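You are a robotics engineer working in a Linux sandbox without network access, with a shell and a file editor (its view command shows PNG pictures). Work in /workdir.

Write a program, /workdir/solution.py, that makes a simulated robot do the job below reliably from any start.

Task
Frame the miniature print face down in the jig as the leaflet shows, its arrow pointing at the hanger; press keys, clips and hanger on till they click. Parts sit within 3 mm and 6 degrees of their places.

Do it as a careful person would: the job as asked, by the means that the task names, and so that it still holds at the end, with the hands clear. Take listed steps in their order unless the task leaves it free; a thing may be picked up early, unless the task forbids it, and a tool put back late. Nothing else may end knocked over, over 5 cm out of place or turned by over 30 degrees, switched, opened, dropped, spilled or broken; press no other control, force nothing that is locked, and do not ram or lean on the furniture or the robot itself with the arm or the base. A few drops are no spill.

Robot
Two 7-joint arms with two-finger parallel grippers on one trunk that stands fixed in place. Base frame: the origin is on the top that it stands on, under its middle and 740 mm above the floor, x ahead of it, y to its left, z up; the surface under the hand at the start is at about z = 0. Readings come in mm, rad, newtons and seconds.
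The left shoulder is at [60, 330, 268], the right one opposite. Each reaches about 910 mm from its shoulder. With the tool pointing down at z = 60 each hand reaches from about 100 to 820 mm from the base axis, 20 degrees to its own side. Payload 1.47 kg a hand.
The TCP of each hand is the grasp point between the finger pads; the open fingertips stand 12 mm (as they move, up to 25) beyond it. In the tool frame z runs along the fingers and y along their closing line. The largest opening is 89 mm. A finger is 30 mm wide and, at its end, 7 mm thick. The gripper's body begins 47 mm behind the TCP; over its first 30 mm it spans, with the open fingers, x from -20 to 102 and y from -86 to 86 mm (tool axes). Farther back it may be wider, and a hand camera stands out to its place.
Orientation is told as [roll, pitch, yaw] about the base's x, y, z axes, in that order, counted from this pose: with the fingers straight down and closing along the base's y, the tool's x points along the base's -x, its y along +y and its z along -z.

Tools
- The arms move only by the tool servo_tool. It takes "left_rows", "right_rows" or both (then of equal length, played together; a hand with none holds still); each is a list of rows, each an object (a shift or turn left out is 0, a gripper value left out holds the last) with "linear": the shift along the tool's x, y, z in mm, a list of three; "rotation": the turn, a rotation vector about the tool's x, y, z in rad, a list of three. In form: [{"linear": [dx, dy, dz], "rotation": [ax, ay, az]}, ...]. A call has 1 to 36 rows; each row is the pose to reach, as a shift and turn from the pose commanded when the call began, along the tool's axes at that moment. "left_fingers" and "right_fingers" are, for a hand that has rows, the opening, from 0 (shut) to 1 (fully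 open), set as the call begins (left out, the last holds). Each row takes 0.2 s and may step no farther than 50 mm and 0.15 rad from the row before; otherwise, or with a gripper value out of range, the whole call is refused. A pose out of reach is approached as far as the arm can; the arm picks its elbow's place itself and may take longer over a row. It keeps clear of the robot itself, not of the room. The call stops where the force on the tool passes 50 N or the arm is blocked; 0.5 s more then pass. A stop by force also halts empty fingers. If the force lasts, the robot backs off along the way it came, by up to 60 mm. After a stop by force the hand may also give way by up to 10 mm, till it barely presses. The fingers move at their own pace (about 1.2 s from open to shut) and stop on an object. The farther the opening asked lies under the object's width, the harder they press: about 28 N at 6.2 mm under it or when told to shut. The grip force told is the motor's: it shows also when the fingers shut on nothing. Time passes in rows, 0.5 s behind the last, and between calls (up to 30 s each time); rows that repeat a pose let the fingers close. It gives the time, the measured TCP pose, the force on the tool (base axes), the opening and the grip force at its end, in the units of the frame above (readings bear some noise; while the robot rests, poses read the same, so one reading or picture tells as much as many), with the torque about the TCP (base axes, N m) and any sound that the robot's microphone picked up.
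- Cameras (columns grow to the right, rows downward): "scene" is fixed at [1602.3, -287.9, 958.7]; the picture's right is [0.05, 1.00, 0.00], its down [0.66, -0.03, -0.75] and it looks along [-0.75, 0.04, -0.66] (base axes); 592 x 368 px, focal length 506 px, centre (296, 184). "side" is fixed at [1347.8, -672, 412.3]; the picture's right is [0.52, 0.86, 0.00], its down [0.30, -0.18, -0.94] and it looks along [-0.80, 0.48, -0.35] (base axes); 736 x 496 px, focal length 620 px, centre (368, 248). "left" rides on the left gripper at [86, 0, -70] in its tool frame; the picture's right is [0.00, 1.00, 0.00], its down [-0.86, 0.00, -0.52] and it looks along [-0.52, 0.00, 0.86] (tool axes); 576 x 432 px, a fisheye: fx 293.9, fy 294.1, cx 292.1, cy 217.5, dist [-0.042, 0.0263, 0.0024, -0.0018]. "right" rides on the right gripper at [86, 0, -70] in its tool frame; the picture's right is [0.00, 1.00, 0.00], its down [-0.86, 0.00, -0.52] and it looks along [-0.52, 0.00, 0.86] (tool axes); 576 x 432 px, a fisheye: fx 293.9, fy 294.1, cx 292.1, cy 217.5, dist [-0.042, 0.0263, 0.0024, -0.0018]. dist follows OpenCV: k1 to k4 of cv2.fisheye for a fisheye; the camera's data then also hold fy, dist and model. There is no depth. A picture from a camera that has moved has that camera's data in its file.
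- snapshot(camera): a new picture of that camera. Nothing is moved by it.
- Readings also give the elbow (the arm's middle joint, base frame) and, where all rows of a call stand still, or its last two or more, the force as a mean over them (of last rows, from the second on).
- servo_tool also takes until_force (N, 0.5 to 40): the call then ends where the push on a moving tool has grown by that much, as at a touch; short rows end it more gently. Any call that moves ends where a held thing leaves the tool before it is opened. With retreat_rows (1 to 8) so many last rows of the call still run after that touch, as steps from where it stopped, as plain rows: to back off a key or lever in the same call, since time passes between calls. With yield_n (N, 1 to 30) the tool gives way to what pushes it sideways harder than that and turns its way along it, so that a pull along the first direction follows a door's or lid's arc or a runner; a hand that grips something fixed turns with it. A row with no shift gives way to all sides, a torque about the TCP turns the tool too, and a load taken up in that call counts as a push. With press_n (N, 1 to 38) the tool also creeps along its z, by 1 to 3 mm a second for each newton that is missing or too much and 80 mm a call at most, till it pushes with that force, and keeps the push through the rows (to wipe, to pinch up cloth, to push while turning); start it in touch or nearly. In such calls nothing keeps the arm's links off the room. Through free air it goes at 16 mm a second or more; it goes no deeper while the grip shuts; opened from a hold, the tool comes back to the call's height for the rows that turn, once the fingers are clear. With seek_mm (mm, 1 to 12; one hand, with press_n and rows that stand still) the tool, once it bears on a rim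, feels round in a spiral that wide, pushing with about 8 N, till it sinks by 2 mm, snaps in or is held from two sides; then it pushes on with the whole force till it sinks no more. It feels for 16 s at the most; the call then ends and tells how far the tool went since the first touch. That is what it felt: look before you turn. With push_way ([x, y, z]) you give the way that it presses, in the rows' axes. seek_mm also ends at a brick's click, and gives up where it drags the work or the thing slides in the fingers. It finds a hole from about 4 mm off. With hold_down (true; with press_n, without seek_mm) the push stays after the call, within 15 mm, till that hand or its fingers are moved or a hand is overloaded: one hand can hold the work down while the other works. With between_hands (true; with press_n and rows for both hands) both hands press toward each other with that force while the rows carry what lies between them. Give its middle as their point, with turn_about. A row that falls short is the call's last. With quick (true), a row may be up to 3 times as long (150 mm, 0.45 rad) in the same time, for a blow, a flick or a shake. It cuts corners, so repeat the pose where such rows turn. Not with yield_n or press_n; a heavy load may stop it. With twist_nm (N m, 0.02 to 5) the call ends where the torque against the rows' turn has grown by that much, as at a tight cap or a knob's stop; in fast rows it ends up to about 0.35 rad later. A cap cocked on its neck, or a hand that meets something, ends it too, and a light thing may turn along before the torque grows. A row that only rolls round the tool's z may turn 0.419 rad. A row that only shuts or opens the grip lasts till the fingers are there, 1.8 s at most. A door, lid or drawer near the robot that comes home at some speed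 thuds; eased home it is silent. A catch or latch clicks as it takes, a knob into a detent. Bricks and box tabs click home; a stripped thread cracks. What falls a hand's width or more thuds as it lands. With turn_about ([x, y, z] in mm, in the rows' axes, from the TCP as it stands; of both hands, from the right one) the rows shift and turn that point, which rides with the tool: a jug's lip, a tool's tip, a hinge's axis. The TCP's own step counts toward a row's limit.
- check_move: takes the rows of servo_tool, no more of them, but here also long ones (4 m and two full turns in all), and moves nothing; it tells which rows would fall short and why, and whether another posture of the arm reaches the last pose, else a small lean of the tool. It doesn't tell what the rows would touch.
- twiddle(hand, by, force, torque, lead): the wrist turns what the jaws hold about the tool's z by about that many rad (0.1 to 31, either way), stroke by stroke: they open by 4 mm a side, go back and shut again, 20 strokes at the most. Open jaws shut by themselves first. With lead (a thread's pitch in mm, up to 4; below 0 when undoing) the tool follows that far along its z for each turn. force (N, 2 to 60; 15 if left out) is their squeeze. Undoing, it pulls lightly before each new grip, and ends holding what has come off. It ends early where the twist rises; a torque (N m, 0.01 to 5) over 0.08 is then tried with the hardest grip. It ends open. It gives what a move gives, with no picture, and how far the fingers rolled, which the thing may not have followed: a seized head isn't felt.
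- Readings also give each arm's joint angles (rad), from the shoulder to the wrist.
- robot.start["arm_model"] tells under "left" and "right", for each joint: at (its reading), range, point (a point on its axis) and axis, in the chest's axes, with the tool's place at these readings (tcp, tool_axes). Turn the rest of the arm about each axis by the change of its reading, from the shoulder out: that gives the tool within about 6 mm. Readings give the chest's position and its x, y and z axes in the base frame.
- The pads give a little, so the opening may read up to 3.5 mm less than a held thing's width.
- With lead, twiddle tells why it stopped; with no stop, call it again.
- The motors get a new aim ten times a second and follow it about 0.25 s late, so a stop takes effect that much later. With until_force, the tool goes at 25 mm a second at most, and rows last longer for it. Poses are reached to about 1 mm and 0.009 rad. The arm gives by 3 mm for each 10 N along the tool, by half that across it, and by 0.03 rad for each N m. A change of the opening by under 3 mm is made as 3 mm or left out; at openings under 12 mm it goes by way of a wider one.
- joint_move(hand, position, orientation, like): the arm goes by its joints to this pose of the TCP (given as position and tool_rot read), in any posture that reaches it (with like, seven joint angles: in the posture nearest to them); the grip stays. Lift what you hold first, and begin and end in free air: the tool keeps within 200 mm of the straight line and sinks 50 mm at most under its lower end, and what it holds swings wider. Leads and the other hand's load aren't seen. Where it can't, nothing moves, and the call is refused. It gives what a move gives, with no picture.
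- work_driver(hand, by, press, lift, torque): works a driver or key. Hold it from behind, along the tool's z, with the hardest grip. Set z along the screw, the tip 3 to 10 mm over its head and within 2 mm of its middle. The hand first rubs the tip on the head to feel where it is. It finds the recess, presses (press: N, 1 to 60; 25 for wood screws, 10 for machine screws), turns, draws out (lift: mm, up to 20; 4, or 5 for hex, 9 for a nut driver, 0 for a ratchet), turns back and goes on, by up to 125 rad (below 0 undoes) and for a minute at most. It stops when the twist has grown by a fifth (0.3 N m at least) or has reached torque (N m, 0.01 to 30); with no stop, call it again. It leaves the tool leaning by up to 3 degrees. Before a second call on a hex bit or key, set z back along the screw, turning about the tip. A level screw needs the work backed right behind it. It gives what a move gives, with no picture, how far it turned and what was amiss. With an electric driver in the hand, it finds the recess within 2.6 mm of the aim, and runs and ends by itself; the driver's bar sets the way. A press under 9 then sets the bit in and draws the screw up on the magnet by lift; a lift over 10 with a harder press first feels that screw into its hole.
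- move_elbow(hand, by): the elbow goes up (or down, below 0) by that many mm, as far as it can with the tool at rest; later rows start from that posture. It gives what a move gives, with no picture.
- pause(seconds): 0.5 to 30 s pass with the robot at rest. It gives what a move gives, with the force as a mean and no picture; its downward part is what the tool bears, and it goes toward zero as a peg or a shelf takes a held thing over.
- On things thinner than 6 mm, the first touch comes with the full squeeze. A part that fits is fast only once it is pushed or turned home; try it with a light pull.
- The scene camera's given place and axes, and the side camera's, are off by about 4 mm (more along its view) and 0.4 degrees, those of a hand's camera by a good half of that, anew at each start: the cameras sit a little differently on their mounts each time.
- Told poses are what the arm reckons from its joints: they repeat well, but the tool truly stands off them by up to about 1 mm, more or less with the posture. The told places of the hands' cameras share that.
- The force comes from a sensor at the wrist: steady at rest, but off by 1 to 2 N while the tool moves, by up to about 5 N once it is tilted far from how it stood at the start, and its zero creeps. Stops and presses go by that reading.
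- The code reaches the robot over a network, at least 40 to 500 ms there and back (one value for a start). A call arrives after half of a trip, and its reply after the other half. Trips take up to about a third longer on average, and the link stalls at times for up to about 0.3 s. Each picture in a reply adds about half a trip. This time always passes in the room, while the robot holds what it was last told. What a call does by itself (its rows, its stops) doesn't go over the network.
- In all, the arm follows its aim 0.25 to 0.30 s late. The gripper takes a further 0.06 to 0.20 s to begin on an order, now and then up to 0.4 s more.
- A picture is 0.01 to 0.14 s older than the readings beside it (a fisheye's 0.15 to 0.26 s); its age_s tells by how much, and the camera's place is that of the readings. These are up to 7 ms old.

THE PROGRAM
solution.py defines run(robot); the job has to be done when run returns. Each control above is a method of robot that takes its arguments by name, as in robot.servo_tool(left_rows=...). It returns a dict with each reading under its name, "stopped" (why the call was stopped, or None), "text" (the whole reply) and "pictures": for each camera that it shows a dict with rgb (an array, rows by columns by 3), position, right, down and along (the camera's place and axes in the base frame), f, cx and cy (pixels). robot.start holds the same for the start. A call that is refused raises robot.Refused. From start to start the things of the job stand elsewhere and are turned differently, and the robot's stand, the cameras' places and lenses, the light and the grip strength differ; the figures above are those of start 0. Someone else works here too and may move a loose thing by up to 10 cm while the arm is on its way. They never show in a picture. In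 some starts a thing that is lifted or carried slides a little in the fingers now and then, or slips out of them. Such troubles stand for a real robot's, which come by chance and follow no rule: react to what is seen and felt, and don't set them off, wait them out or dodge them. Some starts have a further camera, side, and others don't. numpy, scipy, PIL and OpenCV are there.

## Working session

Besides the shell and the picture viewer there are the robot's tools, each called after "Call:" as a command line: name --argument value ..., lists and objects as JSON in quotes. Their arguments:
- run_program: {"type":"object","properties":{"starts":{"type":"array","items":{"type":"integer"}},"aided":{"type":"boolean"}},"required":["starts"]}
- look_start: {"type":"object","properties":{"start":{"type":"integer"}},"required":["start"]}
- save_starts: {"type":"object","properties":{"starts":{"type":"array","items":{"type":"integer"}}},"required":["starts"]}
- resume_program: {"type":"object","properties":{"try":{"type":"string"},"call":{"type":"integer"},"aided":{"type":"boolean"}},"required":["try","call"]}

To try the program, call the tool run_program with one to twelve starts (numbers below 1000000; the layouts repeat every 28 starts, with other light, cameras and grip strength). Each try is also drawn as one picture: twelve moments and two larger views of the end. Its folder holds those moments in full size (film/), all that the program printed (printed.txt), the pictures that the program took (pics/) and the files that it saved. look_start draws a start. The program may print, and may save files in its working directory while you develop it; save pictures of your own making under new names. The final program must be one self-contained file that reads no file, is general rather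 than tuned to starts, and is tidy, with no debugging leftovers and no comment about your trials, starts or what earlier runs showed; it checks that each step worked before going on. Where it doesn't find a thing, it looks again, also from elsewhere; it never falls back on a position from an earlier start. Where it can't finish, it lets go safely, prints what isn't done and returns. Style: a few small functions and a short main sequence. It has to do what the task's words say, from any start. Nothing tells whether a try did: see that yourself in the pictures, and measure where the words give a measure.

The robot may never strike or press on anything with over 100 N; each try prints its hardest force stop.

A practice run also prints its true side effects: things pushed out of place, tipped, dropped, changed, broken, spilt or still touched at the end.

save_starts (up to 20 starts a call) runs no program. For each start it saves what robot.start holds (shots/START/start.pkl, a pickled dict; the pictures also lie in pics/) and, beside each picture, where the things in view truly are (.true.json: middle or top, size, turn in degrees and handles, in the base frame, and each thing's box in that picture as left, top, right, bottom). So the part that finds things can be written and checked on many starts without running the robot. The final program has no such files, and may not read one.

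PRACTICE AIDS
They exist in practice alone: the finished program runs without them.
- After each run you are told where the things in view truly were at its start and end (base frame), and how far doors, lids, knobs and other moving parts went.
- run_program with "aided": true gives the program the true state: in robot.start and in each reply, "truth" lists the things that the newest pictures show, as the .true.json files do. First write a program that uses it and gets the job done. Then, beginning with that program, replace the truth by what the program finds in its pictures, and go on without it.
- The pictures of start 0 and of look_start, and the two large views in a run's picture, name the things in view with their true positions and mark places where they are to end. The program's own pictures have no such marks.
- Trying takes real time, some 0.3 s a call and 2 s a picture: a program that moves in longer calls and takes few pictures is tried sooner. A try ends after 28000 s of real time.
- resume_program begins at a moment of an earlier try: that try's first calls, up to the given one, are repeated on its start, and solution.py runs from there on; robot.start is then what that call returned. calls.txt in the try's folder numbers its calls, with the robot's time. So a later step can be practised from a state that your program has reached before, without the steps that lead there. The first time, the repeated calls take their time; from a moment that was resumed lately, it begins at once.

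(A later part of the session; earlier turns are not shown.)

View /tmp/a.png

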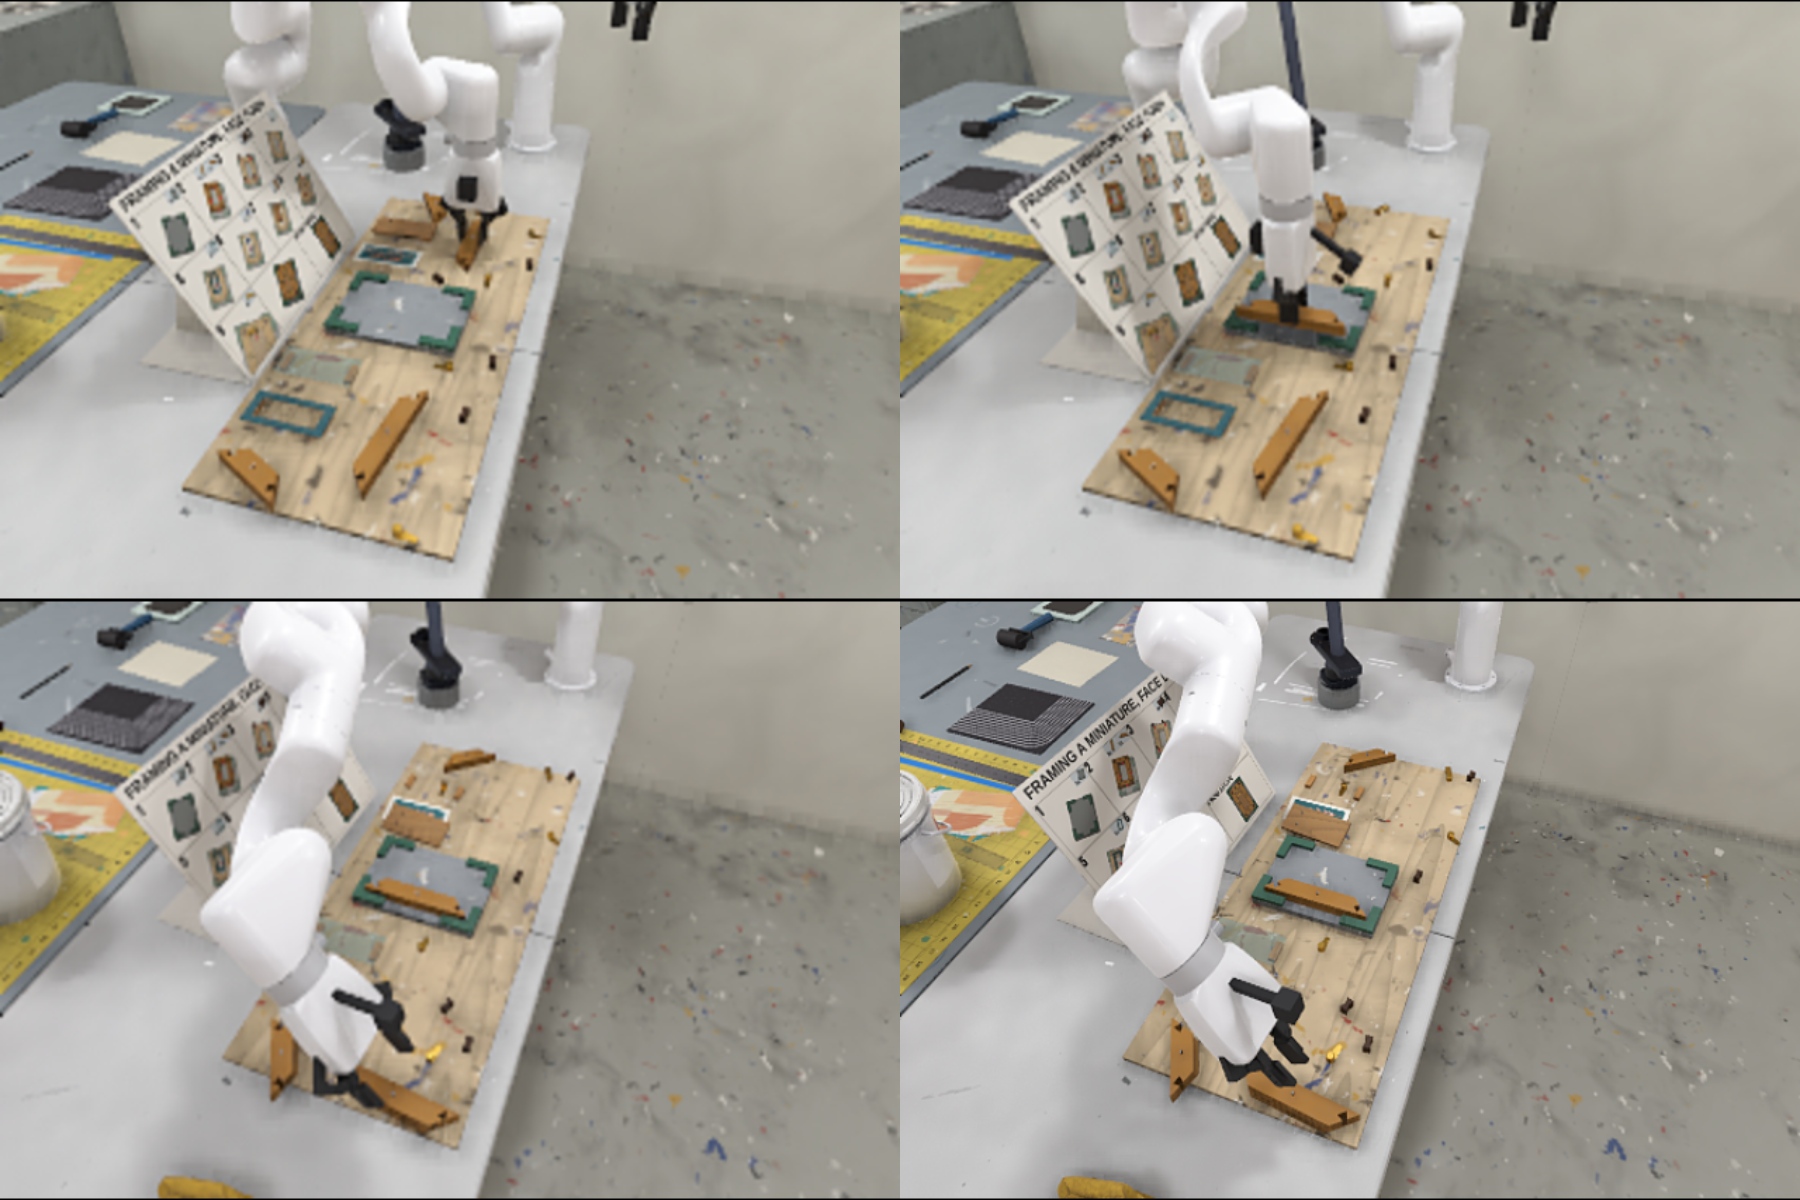

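```bash
cd /workdir; ls; ls dev runs; wc -l dev/*.py
```

```text
dev
pics
runs
shots
solution.py
start0
dev:
coarse.pkl
data.py
exp_head.py
fingers0.py
fit0.py
head.py
kin0.py
lib.py
mk.sh
p1_geom.py
p2_view.py
p3_find.py
p4_arm.py
p5_survey.py
p6_parts.py
p7_bench.py
sheet.py
sol.py
t_arm.py
t_coarse.py
t_find.py
x24.pkl

runs:
003_start24
004_start24
005_start24
006_start24
007_start24
008_start13
008_start19
008_start2
008_start23
008_start24
008_start27
008_start5
008_start8
009_start13
009_start19
009_start24
    15 dev/data.py
    16 dev/exp_head.py
    32 dev/fingers0.py
    94 dev/fit0.py
    45 dev/head.py
     7 dev/kin0.py
    54 dev/lib.py
   181 dev/p1_geom.py
   139 dev/p2_view.py
    91 dev/p3_find.py
   144 dev/p4_arm.py
    35 dev/p5_survey.py
   146 dev/p6_parts.py
   143 dev/p7_bench.py
    10 dev/sheet.py
   879 dev/sol.py
    17 dev/t_arm.py
    18 dev/t_coarse.py
    13 dev/t_find.py
  2079 total
```

```bash
cd /workdir/dev; cat p1_geom.py p2_view.py
```

```text
"""Frames a miniature print face down in the jig, step by step as the leaflet shows.

Lengths are mm. A pose is a 4 x 4 matrix in the base frame. A part's frame lies in the middle of
its underside with x along it. A hand's frame lies at the TCP, x toward its camera, z toward the wrist.
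"""
from dataclasses import dataclass
from itertools import product

import cv2
import numpy as np
from scipy.ndimage import gaussian_filter1d
from scipy.spatial.transform import Rotation
from scipy.stats import qmc

BOARD_Z = 9.0
BOARD_HALF, BOARD_SHIFT = (172.0, 378.0), 16.0
PLATE_H, RAIL_H, LIP_H = 14.0, 18.0, 6.0
LEAFLET_SIZE, LEAFLET_LEAN = (420.0, 310.0), np.radians(30)
FULL_OPEN = 89.0


class Trouble(Exception):
    """A step didn't work out."""


# ---------------------------------------------------------------- poses

def pose(x=0.0, y=0.0, z=0.0, yaw=0.0, pitch=0.0, roll=0.0):
    return frame((x, y, z), Rotation.from_euler("xyz", [roll, pitch, yaw]).as_matrix())


def frame(position, axes):
    result = np.eye(4)
    result[:3, :3], result[:3, 3] = axes, position
    return result


def step(six):
    """Pose from a shift and a rotation vector."""
    return frame(six[:3], cv2.Rodrigues(np.array(six[3:], float))[0])


def six_of(place):
    return np.r_[place[:3, 3], Rotation.from_matrix(place[:3, :3]).as_rotvec()]


def apply(place, points):
    return np.asarray(points, float) @ place[:3, :3].T + place[:3, 3]


def between(first, second, share):
    return first @ step(share * six_of(inv(first) @ second))


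def raised(place, by):
    return pose(z=by) @ place


def yaw_of(place):
    return np.arctan2(place[1, 0], place[0, 0])


def tilt_of(place):
    return np.arccos(np.clip(place[2, 2], -1, 1))


def apart(first, second):
    return np.hypot(*(first[:2, 3] - second[:2, 3]))


def wrap(angle, period=2 * np.pi):
    return (angle + period / 2) % period - period / 2


inv = np.linalg.inv


# ---------------------------------------------------------------- shapes

def box(half_x, half_y, x=0.0, y=0.0):
    return np.array([(1, 1), (-1, 1), (-1, -1), (1, -1)]) * (half_x, half_y) + (x, y)


def disc(radius, x=0.0, y=0.0):
    angles = np.arange(20) * np.pi / 10
    return radius * np.c_[np.cos(angles), np.sin(angles)] + (x, y)


class Shape:
    """A solid made of upright prisms (outline, bottom, top), less any holes right through it."""
    CELL = 0.2

    def __init__(self, prisms, holes=(), period=2 * np.pi, spacing=2.0, skip=lambda points: np.zeros(len(points), bool)):
        self.period = period
        self.prisms = [(self._anticlockwise(outline), low, high) for outline, low, high in prisms]
        self.holes = [(self._anticlockwise(outline)[::-1], low, high) for outline, low, high in holes]
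        corners = np.vstack([outline for outline, _, _ in self.prisms])
        self.low, self.high = corners.min(0) - 1, corners.max(0) + 1
        self.height = max(high for _, _, high in self.prisms)
        self.radius = np.hypot(*corners.T).max()
        self._rasterise()
        edges = np.vstack([self._edges(*prism, spacing) for prism in self.prisms + self.holes])
        buried = self.contains(edges[:, :3] + 0.6 * (edges[:, 6:9] + edges[:, 9:]))
        self.edges = edges[~buried & ~skip(edges[:, :3])]

    @staticmethod
    def _anticlockwise(outline):
        outline = np.array(outline, float)
        return outline if cv2.contourArea(outline.astype(np.float32), True) > 0 else outline[::-1]

    def _rasterise(self):
        size = tuple(((self.high - self.low) / self.CELL).astype(int)[::-1])
        self.under, self.top = np.full(size, np.inf, np.float32), np.full(size, -np.inf, np.float32)
        for outline, low, high in self.prisms:
            mask = np.zeros(size, np.uint8)
            for polygon, value in [(outline, 1)] + [(hole[0], 0) for hole in self.holes]:
                cv2.fillPoly(mask, [np.round((polygon - self.low) / self.CELL).astype(np.int32)], value)
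            inside = cv2.erode(mask, np.ones((3, 3), np.uint8)) > 0
            self.under[inside] = np.minimum(self.under[inside], low)
            self.top[inside] = np.maximum(self.top[inside], high)

    @staticmethod
    def _edges(outline, low, high, spacing):
        """Rows of point, direction and the normals of the two faces that meet there."""
        sides = np.roll(outline, -1, 0) - outline
        lengths = np.hypot(*sides.T)
        along = np.c_[sides / lengths[:, None], np.zeros(len(sides))]
        out = np.cross(along, (0, 0, 1))
        shares = lambda length: (np.arange(max(1, int(length / spacing))) + 1) / (max(1, int(length / spacing)) + 1)
        rows = []
        for k, corner in enumerate(outline):
            for share, (z, up) in product(shares(lengths[k]), ((low, -1), (high, 1))):
                rows.append(np.r_[corner + share * sides[k], z, along[k], out[k], 0, 0, up])
            for share in shares(high - low) if high - low > 3 else ():
                rows.append(np.r_[corner, low + share * (high - low), 0, 0, 1, out[k - 1], out[k]])
        return np.array(rows)

    def span(self, points):
        """Underside and top of the solid over each point."""
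        cells = np.round((points[..., :2] - self.low) / self.CELL).astype(int)
        col, row = (np.clip(cells[..., k], 0, self.top.shape[1 - k] - 1) for k in (0, 1))
        return self.under[row, col], self.top[row, col]

    def contains(self, points):
        under, top = self.span(points)
        return (points[..., 2] > under - 0.01) & (points[..., 2] < top - 0.1)

    def hides(self, points, eye):
        """Which points (own frame) the solid hides from an eye above it."""
        rays = (eye - points) / np.maximum(eye[2] - points[:, 2:], 1)
        start = np.maximum(points[:, 2:] + 0.4, min(low for _, low, _ in self.prisms))
        heights = start + np.linspace(0, 1, 40) ** 1.5 * np.maximum(self.height - start, 0)
        return self.contains(points[:, None] + (heights - points[:, 2:])[..., None] * rays[:, None]).any(1)

    def seen_edges(self, eye):
        points, _, first, second = np.split(self.edges, 4, axis=1)
        facing = [((eye - points) * normal).sum(1) > 0 for normal in (first, second)]
        upright = self.edges[:, 5] == 1
        edges = self.edges[np.where(upright, facing[0] ^ facing[1], facing[0] | facing[1])]
        return edges[~self.hides(edges[:, :3], eye)]


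def rail_shape(half):
    """A mitred rail: pin in the middle, half a key pocket in each end, the lip on the +y side."""
    pocket = apply(pose(half - 14.9, -0.1, yaw=-3 * np.pi / 4),
                   [(0, 3.5, 0), (9.6, 6.25, 0), (9.6, -6.25, 0), (0, -3.5, 0)])[:, :2]
    end = np.vstack([(half, -15), pocket, (half - 30, 15)])
    lip = [(half - 30, 15), (half - 35, 20), (35 - half, 20), (30 - half, 15)]
    return Shape([(np.vstack([end, end[::-1] * (-1, 1)]), 0, RAIL_H), (lip, 0, LIP_H), (disc(2.2), RAIL_H, RAIL_H + 6)],
                 skip=lambda points: np.hypot(*points[:, :2].T) < 3)


def tip_depth(opening):
    """How far the fingertips stand beyond the TCP."""
    return np.interp(opening, [0, 12, 20, 30, 45, 55, 70, 89], [25.0, 25.3, 25.4, 25.2, 23.9, 22.2, 18.9, 12.4])


CORNERS = [(np.array([(91.4, 24.4), (91.4, 58.8), (50.5, 58.8), (50.5, 74.1), (106.7, 74.1), (106.7, 24.4)]) * signs,
            PLATE_H, PLATE_H + 8) for signs in product((1, -1), repeat=2)]
JIG_CORNERS = Shape(CORNERS, period=np.pi)
JIG = Shape([(box(106.7, 74.1), 0, PLATE_H)] + CORNERS, spacing=3, skip=lambda points: points[:, 2] < PLATE_H)


# ---------------------------------------------------------------- pictures

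CAMERA_IN_HAND = frame((85.7, 0, 70.4), np.c_[(0, -1, 0), (-0.8559, 0, 0.5171), (-0.5171, 0, -0.8559)])


class View:
    """A picture and where it was taken from. A hand's picture also tells where the hand stood."""

    def __init__(self, picture, mount=CAMERA_IN_HAND, opening=None):
        self.rgb = np.asarray(picture["rgb"], np.float32)
        self.lens = picture
        axes = np.c_[picture["right"], picture["down"], picture["along"]]
        self.place = frame(picture["position"], Rotation.from_matrix(axes).as_matrix())
        self.hand = self.place @ inv(CAMERA_IN_HAND)
        self.free = np.zeros(self.rgb.shape[:2], np.uint8)
        self.free[4:-4, 4:-4] = 1
        if opening is not None:
            self.place = self.hand @ mount
            self._mask_hand(opening)

    def _mask_hand(self, opening):
        rows, cols = np.indices(self.free.shape)
        self.free[(np.hypot(cols - self.lens["cx"], rows - self.lens["cy"]) > 1.06 * self.lens["f"])] = 0
        tip, gap = -tip_depth(opening), opening / 2
        blocks = [((-15, 15), (gap - 0.7, gap + 7.7), (tip - 0.7, tip + 38)),
                  ((-9, 9), (gap, gap + 14), (tip + 12, tip + 45)),
                  ((-18, 18), (gap, gap + 21), (tip + 32, 60)),
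                  ((-15, 18), (gap + 15, 90), (tip + 40, 70)),
                  ((-20, 21), (-1, 50), (46, 70))]
        for (xs, ys, zs), side in product(blocks, (1, -1)):
            corners = np.array(list(product(xs, np.linspace(*ys, 4) * side, zs)))
            outline = cv2.convexHull(np.round(self.project(apply(self.hand, corners))).astype(np.int32))
            cv2.fillConvexPoly(self.free, outline, 0)

    def project(self, points):
        x, y, z = np.moveaxis(apply(inv(self.place), points), -1, 0)
        lens = self.lens
        if lens.get("model") == "fisheye":
            radius = np.hypot(x, y) + 1e-9
            angle = np.minimum(np.arctan2(radius, z), 1.5)
            scale = angle * np.polyval(np.r_[np.asarray(lens["dist"])[::-1], 1], angle ** 2) / radius
        else:
            scale = 1 / np.maximum(z, 1e-3)
        return np.stack([lens["cx"] + lens["f"] * x * scale, lens["cy"] + lens.get("fy", lens["f"]) * y * scale], -1)

    def sees(self, points):
        return read(self.free, self.project(points), cv2.INTER_NEAREST) > 0


def read(image, pixels, method=cv2.INTER_LINEAR):
    flat = np.clip(pixels, -99, 9999).astype(np.float32)
    flat = flat if flat.ndim == 3 else flat.reshape(-1, 1, 2)
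    if not flat.size:
        return np.zeros(pixels.shape[:-1] + image.shape[2:])
    return cv2.remap(image, flat, None, method).reshape(pixels.shape[:-1] + image.shape[2:])


# ---------------------------------------------------------------- fitting shapes to edges

SUBSTEP = 0.5
CLEAR_EDGE = 6.0
TRIALS = 2 * qmc.Halton(6, scramble=False).random(3000) - 1


def edge_profiles(view, shape, place, others, reach):
    """Edge strength across each visible model edge, and how a small move of the shape shifts that edge."""
    edges = shape.seen_edges(apply(inv(place), view.place[:3, 3]))
    points = apply(place, edges[:, :3])
    shown = view.sees(points)
    for other, where in others:
        shown &= ~other.hides(apply(inv(where), points), apply(inv(where), view.place[:3, 3]))
    edges, pixels = edges[shown], view.project(points[shown])
    along = view.project(apply(place, edges[:, :3] + 0.1 * edges[:, 3:6])) - pixels
    along /= np.linalg.norm(along, axis=1, keepdims=True) + 1e-9
    across = along[:, ::-1] * (1, -1)
    moves = np.diag([0.1] * 3 + [0.001] * 3)
    slopes = np.stack([((view.project(apply(place @ step(move), edges[:, :3])) - pixels) * across).sum(1) / move.sum()
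                       for move in moves], 1)
    count = int(reach / SUBSTEP) + 4
    lines = pixels[:, None] + (np.arange(-count, count + 1) * SUBSTEP)[:, None] * across[:, None]
    colours = sum(read(view.rgb, lines + k * along[:, None], cv2.INTER_CUBIC) for k in (-1, 0, 1)) / 3
    strength = np.linalg.norm(gaussian_filter1d(colours, 0.6 / SUBSTEP, axis=1, order=1), axis=2) / SUBSTEP
    return strength * read(view.free, lines, cv2.INTER_NEAREST), slopes


def nearest_edges(strength, reach):
    """Offset in pixels of the likeliest edge in each profile, and its weight."""
    offsets = (np.arange(strength.shape[1]) - strength.shape[1] // 2) * SUBSTEP
    left, middle, right = strength[:, :-2], strength[:, 1:-1], strength[:, 2:]
    peaks = (middle > left) & (middle >= right) & (np.minimum(left, right) > 0) & (abs(offsets[1:-1]) <= reach)
    merit = peaks * np.minimum(middle, 4 * CLEAR_EDGE) * np.exp(-(offsets[1:-1] / reach) ** 2)
    best = (np.arange(len(strength)), merit.argmax(1))
    bend = np.minimum(left[best] - 2 * middle[best] + right[best], -1e-6)
    found = offsets[best[1] + 1] + SUBSTEP * (left[best] - right[best]) / (2 * bend)
    return found * peaks[best], peaks[best] * np.clip(middle[best] / CLEAR_EDGE - 0.7, 0, 1)


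def robust_solve(slopes, offsets, weights, reach, sigma, so_far=0.0):
    """The change that best explains the edge offsets, stray edges counting little, within a prior of sigma."""
    change = np.zeros(slopes.shape[1])
    for _ in range(4):
        trust = weights / (1 + ((offsets - slopes @ change) / (reach / 3)) ** 2)
        weighted = slopes.T * trust * min(1.0, 60 / max(weights.sum(), 1)) / 0.5 ** 2
        change = np.linalg.solve(weighted @ slopes + np.diag(sigma ** -2.0), weighted @ offsets - so_far / sigma ** 2)
    return change


@dataclass
class Fit:
    place: np.ndarray
    support: float = 0.0
    count: int = 0


def fit(views, shape, guess, spread, others=()):
    """Moves the shape onto the edges in the views. spread: how far off the guess may be, per axis and turn."""
    spread = np.maximum(spread, 1e-5)

    def profiles(place, reach):
        found = [edge_profiles(view, shape, place, others, reach) for view in views]
        return np.vstack([strength for strength, _ in found]), np.vstack([slopes for _, slopes in found])

    strength, slopes = profiles(guess, 16)
    if len(strength) < 8:
        return Fit(guess)
    trials = np.vstack([np.zeros(6), TRIALS]) * spread
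    columns = np.clip(np.round(trials @ slopes.T / SUBSTEP) + strength.shape[1] // 2, 0, strength.shape[1] - 1)
    softened = gaussian_filter1d(np.sqrt(np.minimum(strength, 5 * CLEAR_EDGE)), 1.0, axis=1)
    scores = softened[np.arange(len(strength)), columns.astype(int)].mean(1) - 0.02 * ((trials / spread) ** 2).sum(1)
    move = trials[scores.argmax()]
    for reach in (3.0, 2.0, 1.5, 1.5):
        strength, slopes = profiles(guess @ step(move), reach)
        offsets, weights = nearest_edges(strength, reach)
        change = robust_solve(slopes, offsets, weights, reach, spread / 2, move)
        move = move + change
    agree = weights * (abs(offsets - slopes @ change) < 0.9)
    return Fit(guess @ step(move), agree.sum() / max(len(agree), 1), len(agree))
```

```bash
cd /workdir/dev; cat p3_find.py p4_arm.py p5_survey.py
```

```text
# ---------------------------------------------------------------- searching top views

def ground(origin, half, z, cell):
    """Grid of points at height z around origin, rows along its y."""
    x, y = np.meshgrid(*(np.arange(-int(size / cell), int(size / cell) + 1) * cell for size in half))
    return apply(origin, np.dstack([x, y, np.full(x.shape, z - origin[2, 3])]))


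def top_view(views, images, points):
    """Mean of the images over the points, near and steep views counting most, and where any view sees."""
    total, weights = 0, 0
    for view, image in zip(views, images):
        rays = view.place[:3, 3] - points
        weight = view.sees(points) * (rays[..., 2] * view.lens["f"] / (rays ** 2).sum(-1)) ** 2
        total, weights = total + weight * read(image, view.project(points)), weights + weight
    return (total / np.maximum(weights, 1e-9)).astype(np.float32), weights > 0


def pattern(shape, yaw, cell, rim):
    """Filter that rewards the shape's footprint and punishes a rim around it."""
    size = shape.radius + rim + cell
    inside = np.isfinite(shape.span(ground(pose(yaw=-yaw), (size, size), 0, cell))[1])
    around = (cv2.distanceTransform(np.uint8(~inside), cv2.DIST_L2, 3) * cell <= rim) & ~inside
    return np.float32(inside / inside.sum() - around / around.sum())


def matches(evidence, points, shape, rim, count):
    """The best matches of the shape's footprint in a top view, as (score, pose)."""
    across = points[0, 1] - points[0, 0]
    cell, base = np.linalg.norm(across), np.arctan2(across[1], across[0])
    best, turns = np.full(evidence.shape, -1, np.float32), np.zeros(evidence.shape)
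    for yaw in np.arange(0, shape.period, min(0.26, 2.5 * cell / shape.radius)):
        score = cv2.filter2D(evidence, -1, pattern(shape, yaw, cell, rim), borderType=cv2.BORDER_CONSTANT)
        turns[score > best] = yaw
        best = np.maximum(best, score)
    found = []
    for _ in range(count):
        row, col = np.unravel_index(best.argmax(), best.shape)
        found.append((float(best[row, col]), pose(*points[row, col, :2], yaw=base + turns[row, col])))
        cv2.circle(best, (int(col), int(row)), int(0.6 * shape.radius / cell), -1, -1)
    return found


def ramp(value, low, high):
    return np.clip((value - low) / (high - low), 0, 1)


def find_jig(views):
    """The jig, from its four green corners, with x pointing away from the robot."""
    logs = [np.log(cv2.GaussianBlur(view.rgb, (0, 0), 0.7) + 10) for view in views]
    green = [ramp(log[..., 1] - log[..., 0], 0.05, 0.25) for log in logs]
    points = ground(pose(500, -200), (400, 500), BOARD_Z + JIG.height, 3.0)
    score, place = matches(top_view(views, green, points)[0], points, JIG_CORNERS, 15, 1)[0]
    if score < 0.25:
        raise Trouble("the jig is not in sight")
    return fit(views, JIG, pose(*place[:2, 3], BOARD_Z, wrap(yaw_of(place), np.pi)), (9, 9, 0, 0, 0, 0.06)).place


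def leaflet_points(along, up):
    """Points of the leaflet in its own frame: origin in the middle of its foot, x toward the reader."""
    along, up = np.broadcast_arrays(along, up)
    return np.stack([-up * np.sin(LEAFLET_LEAN), along, up * np.cos(LEAFLET_LEAN)], -1)


def find_leaflet(views, jig):
    """The leaflet that leans behind the board, from its four edges."""
    share = np.linspace(0.03, 0.97, 20)
    half, height = LEAFLET_SIZE[0] / 2, LEAFLET_SIZE[1]
    points = np.vstack([leaflet_points(half * (2 * share - 1), up) for up in (0, height)]
                       + [leaflet_points(along, height * share) for along in (-half, half)])
    ways = np.repeat([leaflet_points(1.0, 0.0), leaflet_points(0.0, 1.0)], 40, axis=0)
    middle = apply(jig, (-200, 0, -BOARD_Z))
    shifts = ground(pose(yaw=yaw_of(jig)), (80, 160), 0, 5.0).reshape(-1, 1, 3)
    places = [pose(*middle, yaw_of(jig) + turn) for turn in np.arange(-0.4, 0.4, 0.025)]
    table = np.zeros((len(places), len(shifts)))
    for view in views:
        blur = 4.5 * view.lens["f"] / np.linalg.norm(view.place[:3, 3] - middle)
        soft = cv2.GaussianBlur(view.rgb, (0, 0), blur) * blur / 8
        slopes = [cv2.Sobel(soft, -1, *order) * view.free[..., None] for order in ((1, 0), (0, 1))]
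        for scores, place in zip(table, places):
            way = view.project(apply(place, points + ways)) - view.project(apply(place, points))
            way /= np.linalg.norm(way, axis=1, keepdims=True) + 1e-9
            pixels = view.project(apply(place, points) + shifts)
            by_col, by_row = (read(slope, pixels) for slope in slopes)
            across = np.linalg.norm(by_col * way[:, 1:] - by_row * way[:, :1], axis=2)
            along = np.linalg.norm(by_col * way[:, :1] + by_row * way[:, 1:], axis=2)
            scores += np.clip(across - 2 * along, 0, 8).mean(1)
    turn, shift = np.unravel_index(table.argmax(), table.shape)
    return pose(*shifts[shift, 0]) @ places[turn]


# ---------------------------------------------------------------- arms

HAND_TO_TOOL = np.diag([1.0, -1.0, -1.0, 1.0])
ROW_TIME = 0.2
ROOMY = 25.0
TWISTS = (0.0, -0.4, 0.4, -0.8)
HAND_BALLS = np.array([(0, 55, 62, 34), (0, -55, 62, 34), (0, 0, 110, 55), (82, 0, 76, 30), (50, 0, 90, 36),
                       (0, 45, 20, 18), (0, -45, 20, 18)], float)


class Arm:
    """One arm: its model, its last readings and the pose that it was last told to take."""

    def __init__(self, robot, side, leaflet):
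        self.robot, self.side, self.leaflet = robot, side, leaflet
        self.model = {name: np.array(value) for name, value in robot.start["arm_model"][side].items()}
        self.chest = frame(robot.start["chest position"], np.transpose(robot.start["chest axes"]))
        self.shoulder = apply(self.chest, self.model["point"][0])
        self.mount = CAMERA_IN_HAND
        self._note(robot.start)
        self.goal = self.hand

    def _note(self, reply):
        self.text, self.stopped = reply["text"], reply["stopped"]
        self.joints = np.array(reply[self.side + "_joint angles"])
        self.opening = reply[self.side + "_gripper_width"]
        self.squeeze = reply[self.side + "_finger_force"]
        self.force = np.array(reply[self.side + "_contact_force"])
        roll, pitch, yaw = reply[self.side + "_tool_rot"]
        self.hand = pose(*reply[self.side + "_position"], yaw, pitch, roll) @ pose(yaw=np.pi)

    def _chain(self, joints):
        """Points and axes of the joints, and the hand's pose."""
        link, points, axes = self.chest, [], []
        for point, axis, turn in zip(self.model["point"], self.model["axis"], joints - self.model["at"]):
            points.append(apply(link, point))
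            axes.append(link[:3, :3] @ axis)
            rotation = cv2.Rodrigues(axis * turn)[0]
            link = link @ frame(point - rotation @ point, rotation)
        tool = frame(self.model["tcp"], self.model["tool_axes"].T)
        return np.array(points), np.array(axes), link @ tool @ HAND_TO_TOOL

    def _solve(self, hand, joints):
        """Joint angles for a pose, with the upper arm's twist left as it is. None if out of reach."""
        for _ in range(40):
            points, axes, now = self._chain(joints)
            miss = np.r_[(hand - now)[:3, 3] / 300, cv2.Rodrigues(hand[:3, :3] @ now[:3, :3].T)[0].ravel()]
            if np.linalg.norm(miss) < 1e-3:
                middle = self.model["range"].mean(1)
                joints = middle + wrap(joints - middle)
                inside = (abs(joints - middle) < self.model["range"][:, 1] - middle - 0.06).all()
                return joints if inside and joints[3] > 0.7 else None
            slopes = np.c_[np.cross(axes, now[:3, 3] - points) / 300, axes].T * (np.arange(7) != 2)
            change = slopes.T @ np.linalg.solve(slopes @ slopes.T + 1e-3 * np.eye(6), miss)
            joints = joints + change / max(1, 2 * abs(change).max())
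        return None

    def clearance(self, joints):
        """Gap between the arm and the leaflet, the trunk's pole or the board."""
        points, axes, hand = self._chain(joints)
        root = points[4] + axes[4] * ((points[3] - points[4]) @ axes[4])
        limbs = ((0.8 * points[0] + 0.2 * points[2], points[2], 55), (points[2], points[3], 80), (root, points[4], 55),
                 (points[4], points[4], 78), (points[4], points[6], 55))
        balls = np.vstack([np.c_[np.linspace(start, end, 8), np.full(8, radius)] for start, end, radius in limbs]
                          + [np.c_[apply(hand, HAND_BALLS[:, :3]), HAND_BALLS[:, 3]]])
        local = apply(inv(self.leaflet), balls[:, :3])
        nearest = leaflet_points(np.clip(local[:, 1], -LEAFLET_SIZE[0] / 2, LEAFLET_SIZE[0] / 2),
                                 np.clip(local @ leaflet_points(0.0, 1.0), 0, LEAFLET_SIZE[1]))
        gaps = np.min([np.linalg.norm(local - nearest, axis=1), np.hypot(*balls[:, :2].T) - 45], 0) - balls[:, 3]
        return min(gaps.min(), (balls[:-2, 2] - balls[:-2, 3]).min() - BOARD_Z)

    def posture(self, hand, twists=TWISTS):
        """The elbow-up posture for a pose that keeps clearest of the room, or None."""
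        sign = 1 if self.side == "right" else -1
        bearing = np.arctan2(*(hand[:2, 3] - self.shoulder[:2])[::-1])
        best, widest = None, -25.0
        for twist in twists:
            seed = np.array([sign * bearing - twist, 0.3, twist, 1.9, 0, 1.0, sign * wrap(bearing - yaw_of(hand))])
            joints = self._solve(hand, seed)
            if joints is not None and self.clearance(joints) > widest + 3:
                best, widest = joints, self.clearance(joints)
            if widest > ROOMY:
                break
        return best

    def room(self, hand):
        """The clearance at a pose; very low where it is out of reach."""
        joints = self.posture(hand)
        return -1e3 if joints is None else min(self.clearance(joints), ROOMY)

    def glide(self, target, speed=150.0, hold=0, opening=None, **options):
        """Straight move at about that many mm a second, then so many rows at rest."""
        while True:
            move = six_of(inv(self.goal @ HAND_TO_TOOL) @ target @ HAND_TO_TOOL)
            count = int(max(np.linalg.norm(move[:3]) / (speed * ROW_TIME), np.linalg.norm(move[3:]) / 0.13)) + 1
            shares = np.minimum(np.arange(1, min(count + hold, 36) + 1) / count, 1)
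            rows = [{"linear": list(move[:3] * share), "rotation": list(move[3:] * share)} for share in shares]
            fingers = {} if opening is None else {self.side + "_fingers": float(np.clip(opening / FULL_OPEN, 0, 1))}
            self._note(self.robot.servo_tool(**{self.side + "_rows": rows}, **fingers, **options))
            self.goal = between(self.goal, target, shares[-1])
            if self.stopped or "press_n" in options:
                self.goal = frame(self.hand[:3, 3], self.goal[:3, :3])
            if self.stopped or shares[-1] == 1:
                return not self.stopped

    def shift(self, x=0.0, y=0.0, z=0.0, **options):
        return self.glide(pose(x, y, z) @ self.goal, **options)

    def set_opening(self, opening):
        self.glide(self.goal, hold=2 + int(abs(opening - self.opening) / 14), opening=opening)

    def travel(self, target, twists=TWISTS, floor=75.0):
        """Goes to a pose by the joints, with the TCP above the floor height on the way."""
        for rise in (0, 25, 50, 90, 150, 220, 300):
            start, end = (raised(place, max(0, floor + rise - place[2, 3])) for place in (self.goal, target))
            first, last = self._solve(start, self.joints), self.posture(end, twists)
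            if last is None:
                continue
            path = np.linspace(self.joints if first is None else first, last, 16)[1:]
            least = min(self.clearance(path[0]), self.clearance(last), ROOMY) - 8
            if all(self._chain(joints)[2][2, 3] > floor - 3 and self.clearance(joints) > least for joints in path):
                break
        else:
            raise Trouble("no clear way for the %s arm" % self.side)
        if start[2, 3] > self.goal[2, 3] + 1:
            self.glide(start)
        angles = Rotation.from_matrix((end @ pose(yaw=np.pi))[:3, :3]).as_euler("xyz")
        self._note(self.robot.joint_move(hand=self.side, position=list(end[:3, 3]), orientation=list(angles), like=list(last)))
        self.goal = self.hand if self.stopped else end
        if self.stopped or (end[2, 3] > target[2, 3] + 0.1 and not self.glide(target, hold=2)):
            raise Trouble("the %s arm was stopped on its way" % self.side)

    def look(self):
        reply = self.robot.snapshot(camera=self.side)
        return View(reply["pictures"][self.side], self.mount, self.opening)


def camera_pose(point, distance, yaw, lean):
    """Hand pose whose camera looks at the point from the side that yaw tells, leaning so far from the vertical."""
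    hand = pose(yaw=yaw, pitch=lean - np.arcsin(-CAMERA_IN_HAND[0, 2]))
    camera = hand @ CAMERA_IN_HAND
    return pose(*(point - camera[:3, 3] - distance * camera[:3, 2])) @ hand


# ---------------------------------------------------------------- looking around

def view_of(arm, point, distance, yaw, lean):
    """A picture of the point, from the wanted side or from the nearest one that the arm has room for."""
    options = [camera_pose(point, distance, yaw + turn, lean + more)
               for more in (0, -0.2) for turn in (0, 0.4, -0.4, 0.9, -0.9, 1.6, -1.6)]
    arm.travel(max(options, key=lambda hand: min(arm.room(hand), 15)))
    arm.glide(arm.goal, hold=1)
    return arm.look()


def calibrate(arm, jig):
    """Finds the jig exactly, and how the camera sits on the hand, from pictures of the jig from all sides."""
    middle = apply(jig, (0, 0, PLATE_H))
    views = [view_of(arm, middle, 180, yaw_of(jig) + turn, 0.45) for turn in np.arange(-2, 2) * np.pi / 2]
    jig = fit(views, JIG, jig, (6, 6, 0, 0, 0, 0.02)).place
    for reach in (7.0, 5.0, 3.0, 2.0, 1.5, 1.5):
        rows = []
        for view in views:
            view.place = view.hand @ arm.mount
            strength, slopes = edge_profiles(view, JIG, jig, (), reach)
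            link = inv(jig) @ view.place
            by_mount = np.array([six_of(link @ step(-move) @ inv(link)) / 1e-4 for move in np.eye(6) * 1e-4]).T
            rows.append(np.c_[slopes[:, [0, 1, 5]], slopes @ by_mount, np.transpose(nearest_edges(strength, reach))])
        rows = np.vstack(rows)
        change = robust_solve(rows[:, :9], rows[:, 9], rows[:, 10], reach, np.array([9, 9, 0.1, 3, 3, 3, 0.01, 0.01, 0.01]))
        jig, arm.mount = jig @ pose(change[0], change[1], yaw=change[2]), arm.mount @ step(change[3:])
    return jig


def survey_views(arm, jig):
    spots = [(-50, y) for y in (50, 190, 330)] + [(100, y) for y in (330, 190, 50, -100, -250)] + [(-50, -250), (-50, -100)]
    return [view_of(arm, apply(jig, (x, y, 0)), 250, yaw_of(jig) - np.pi / 2, 0.15) for x, y in spots]
```

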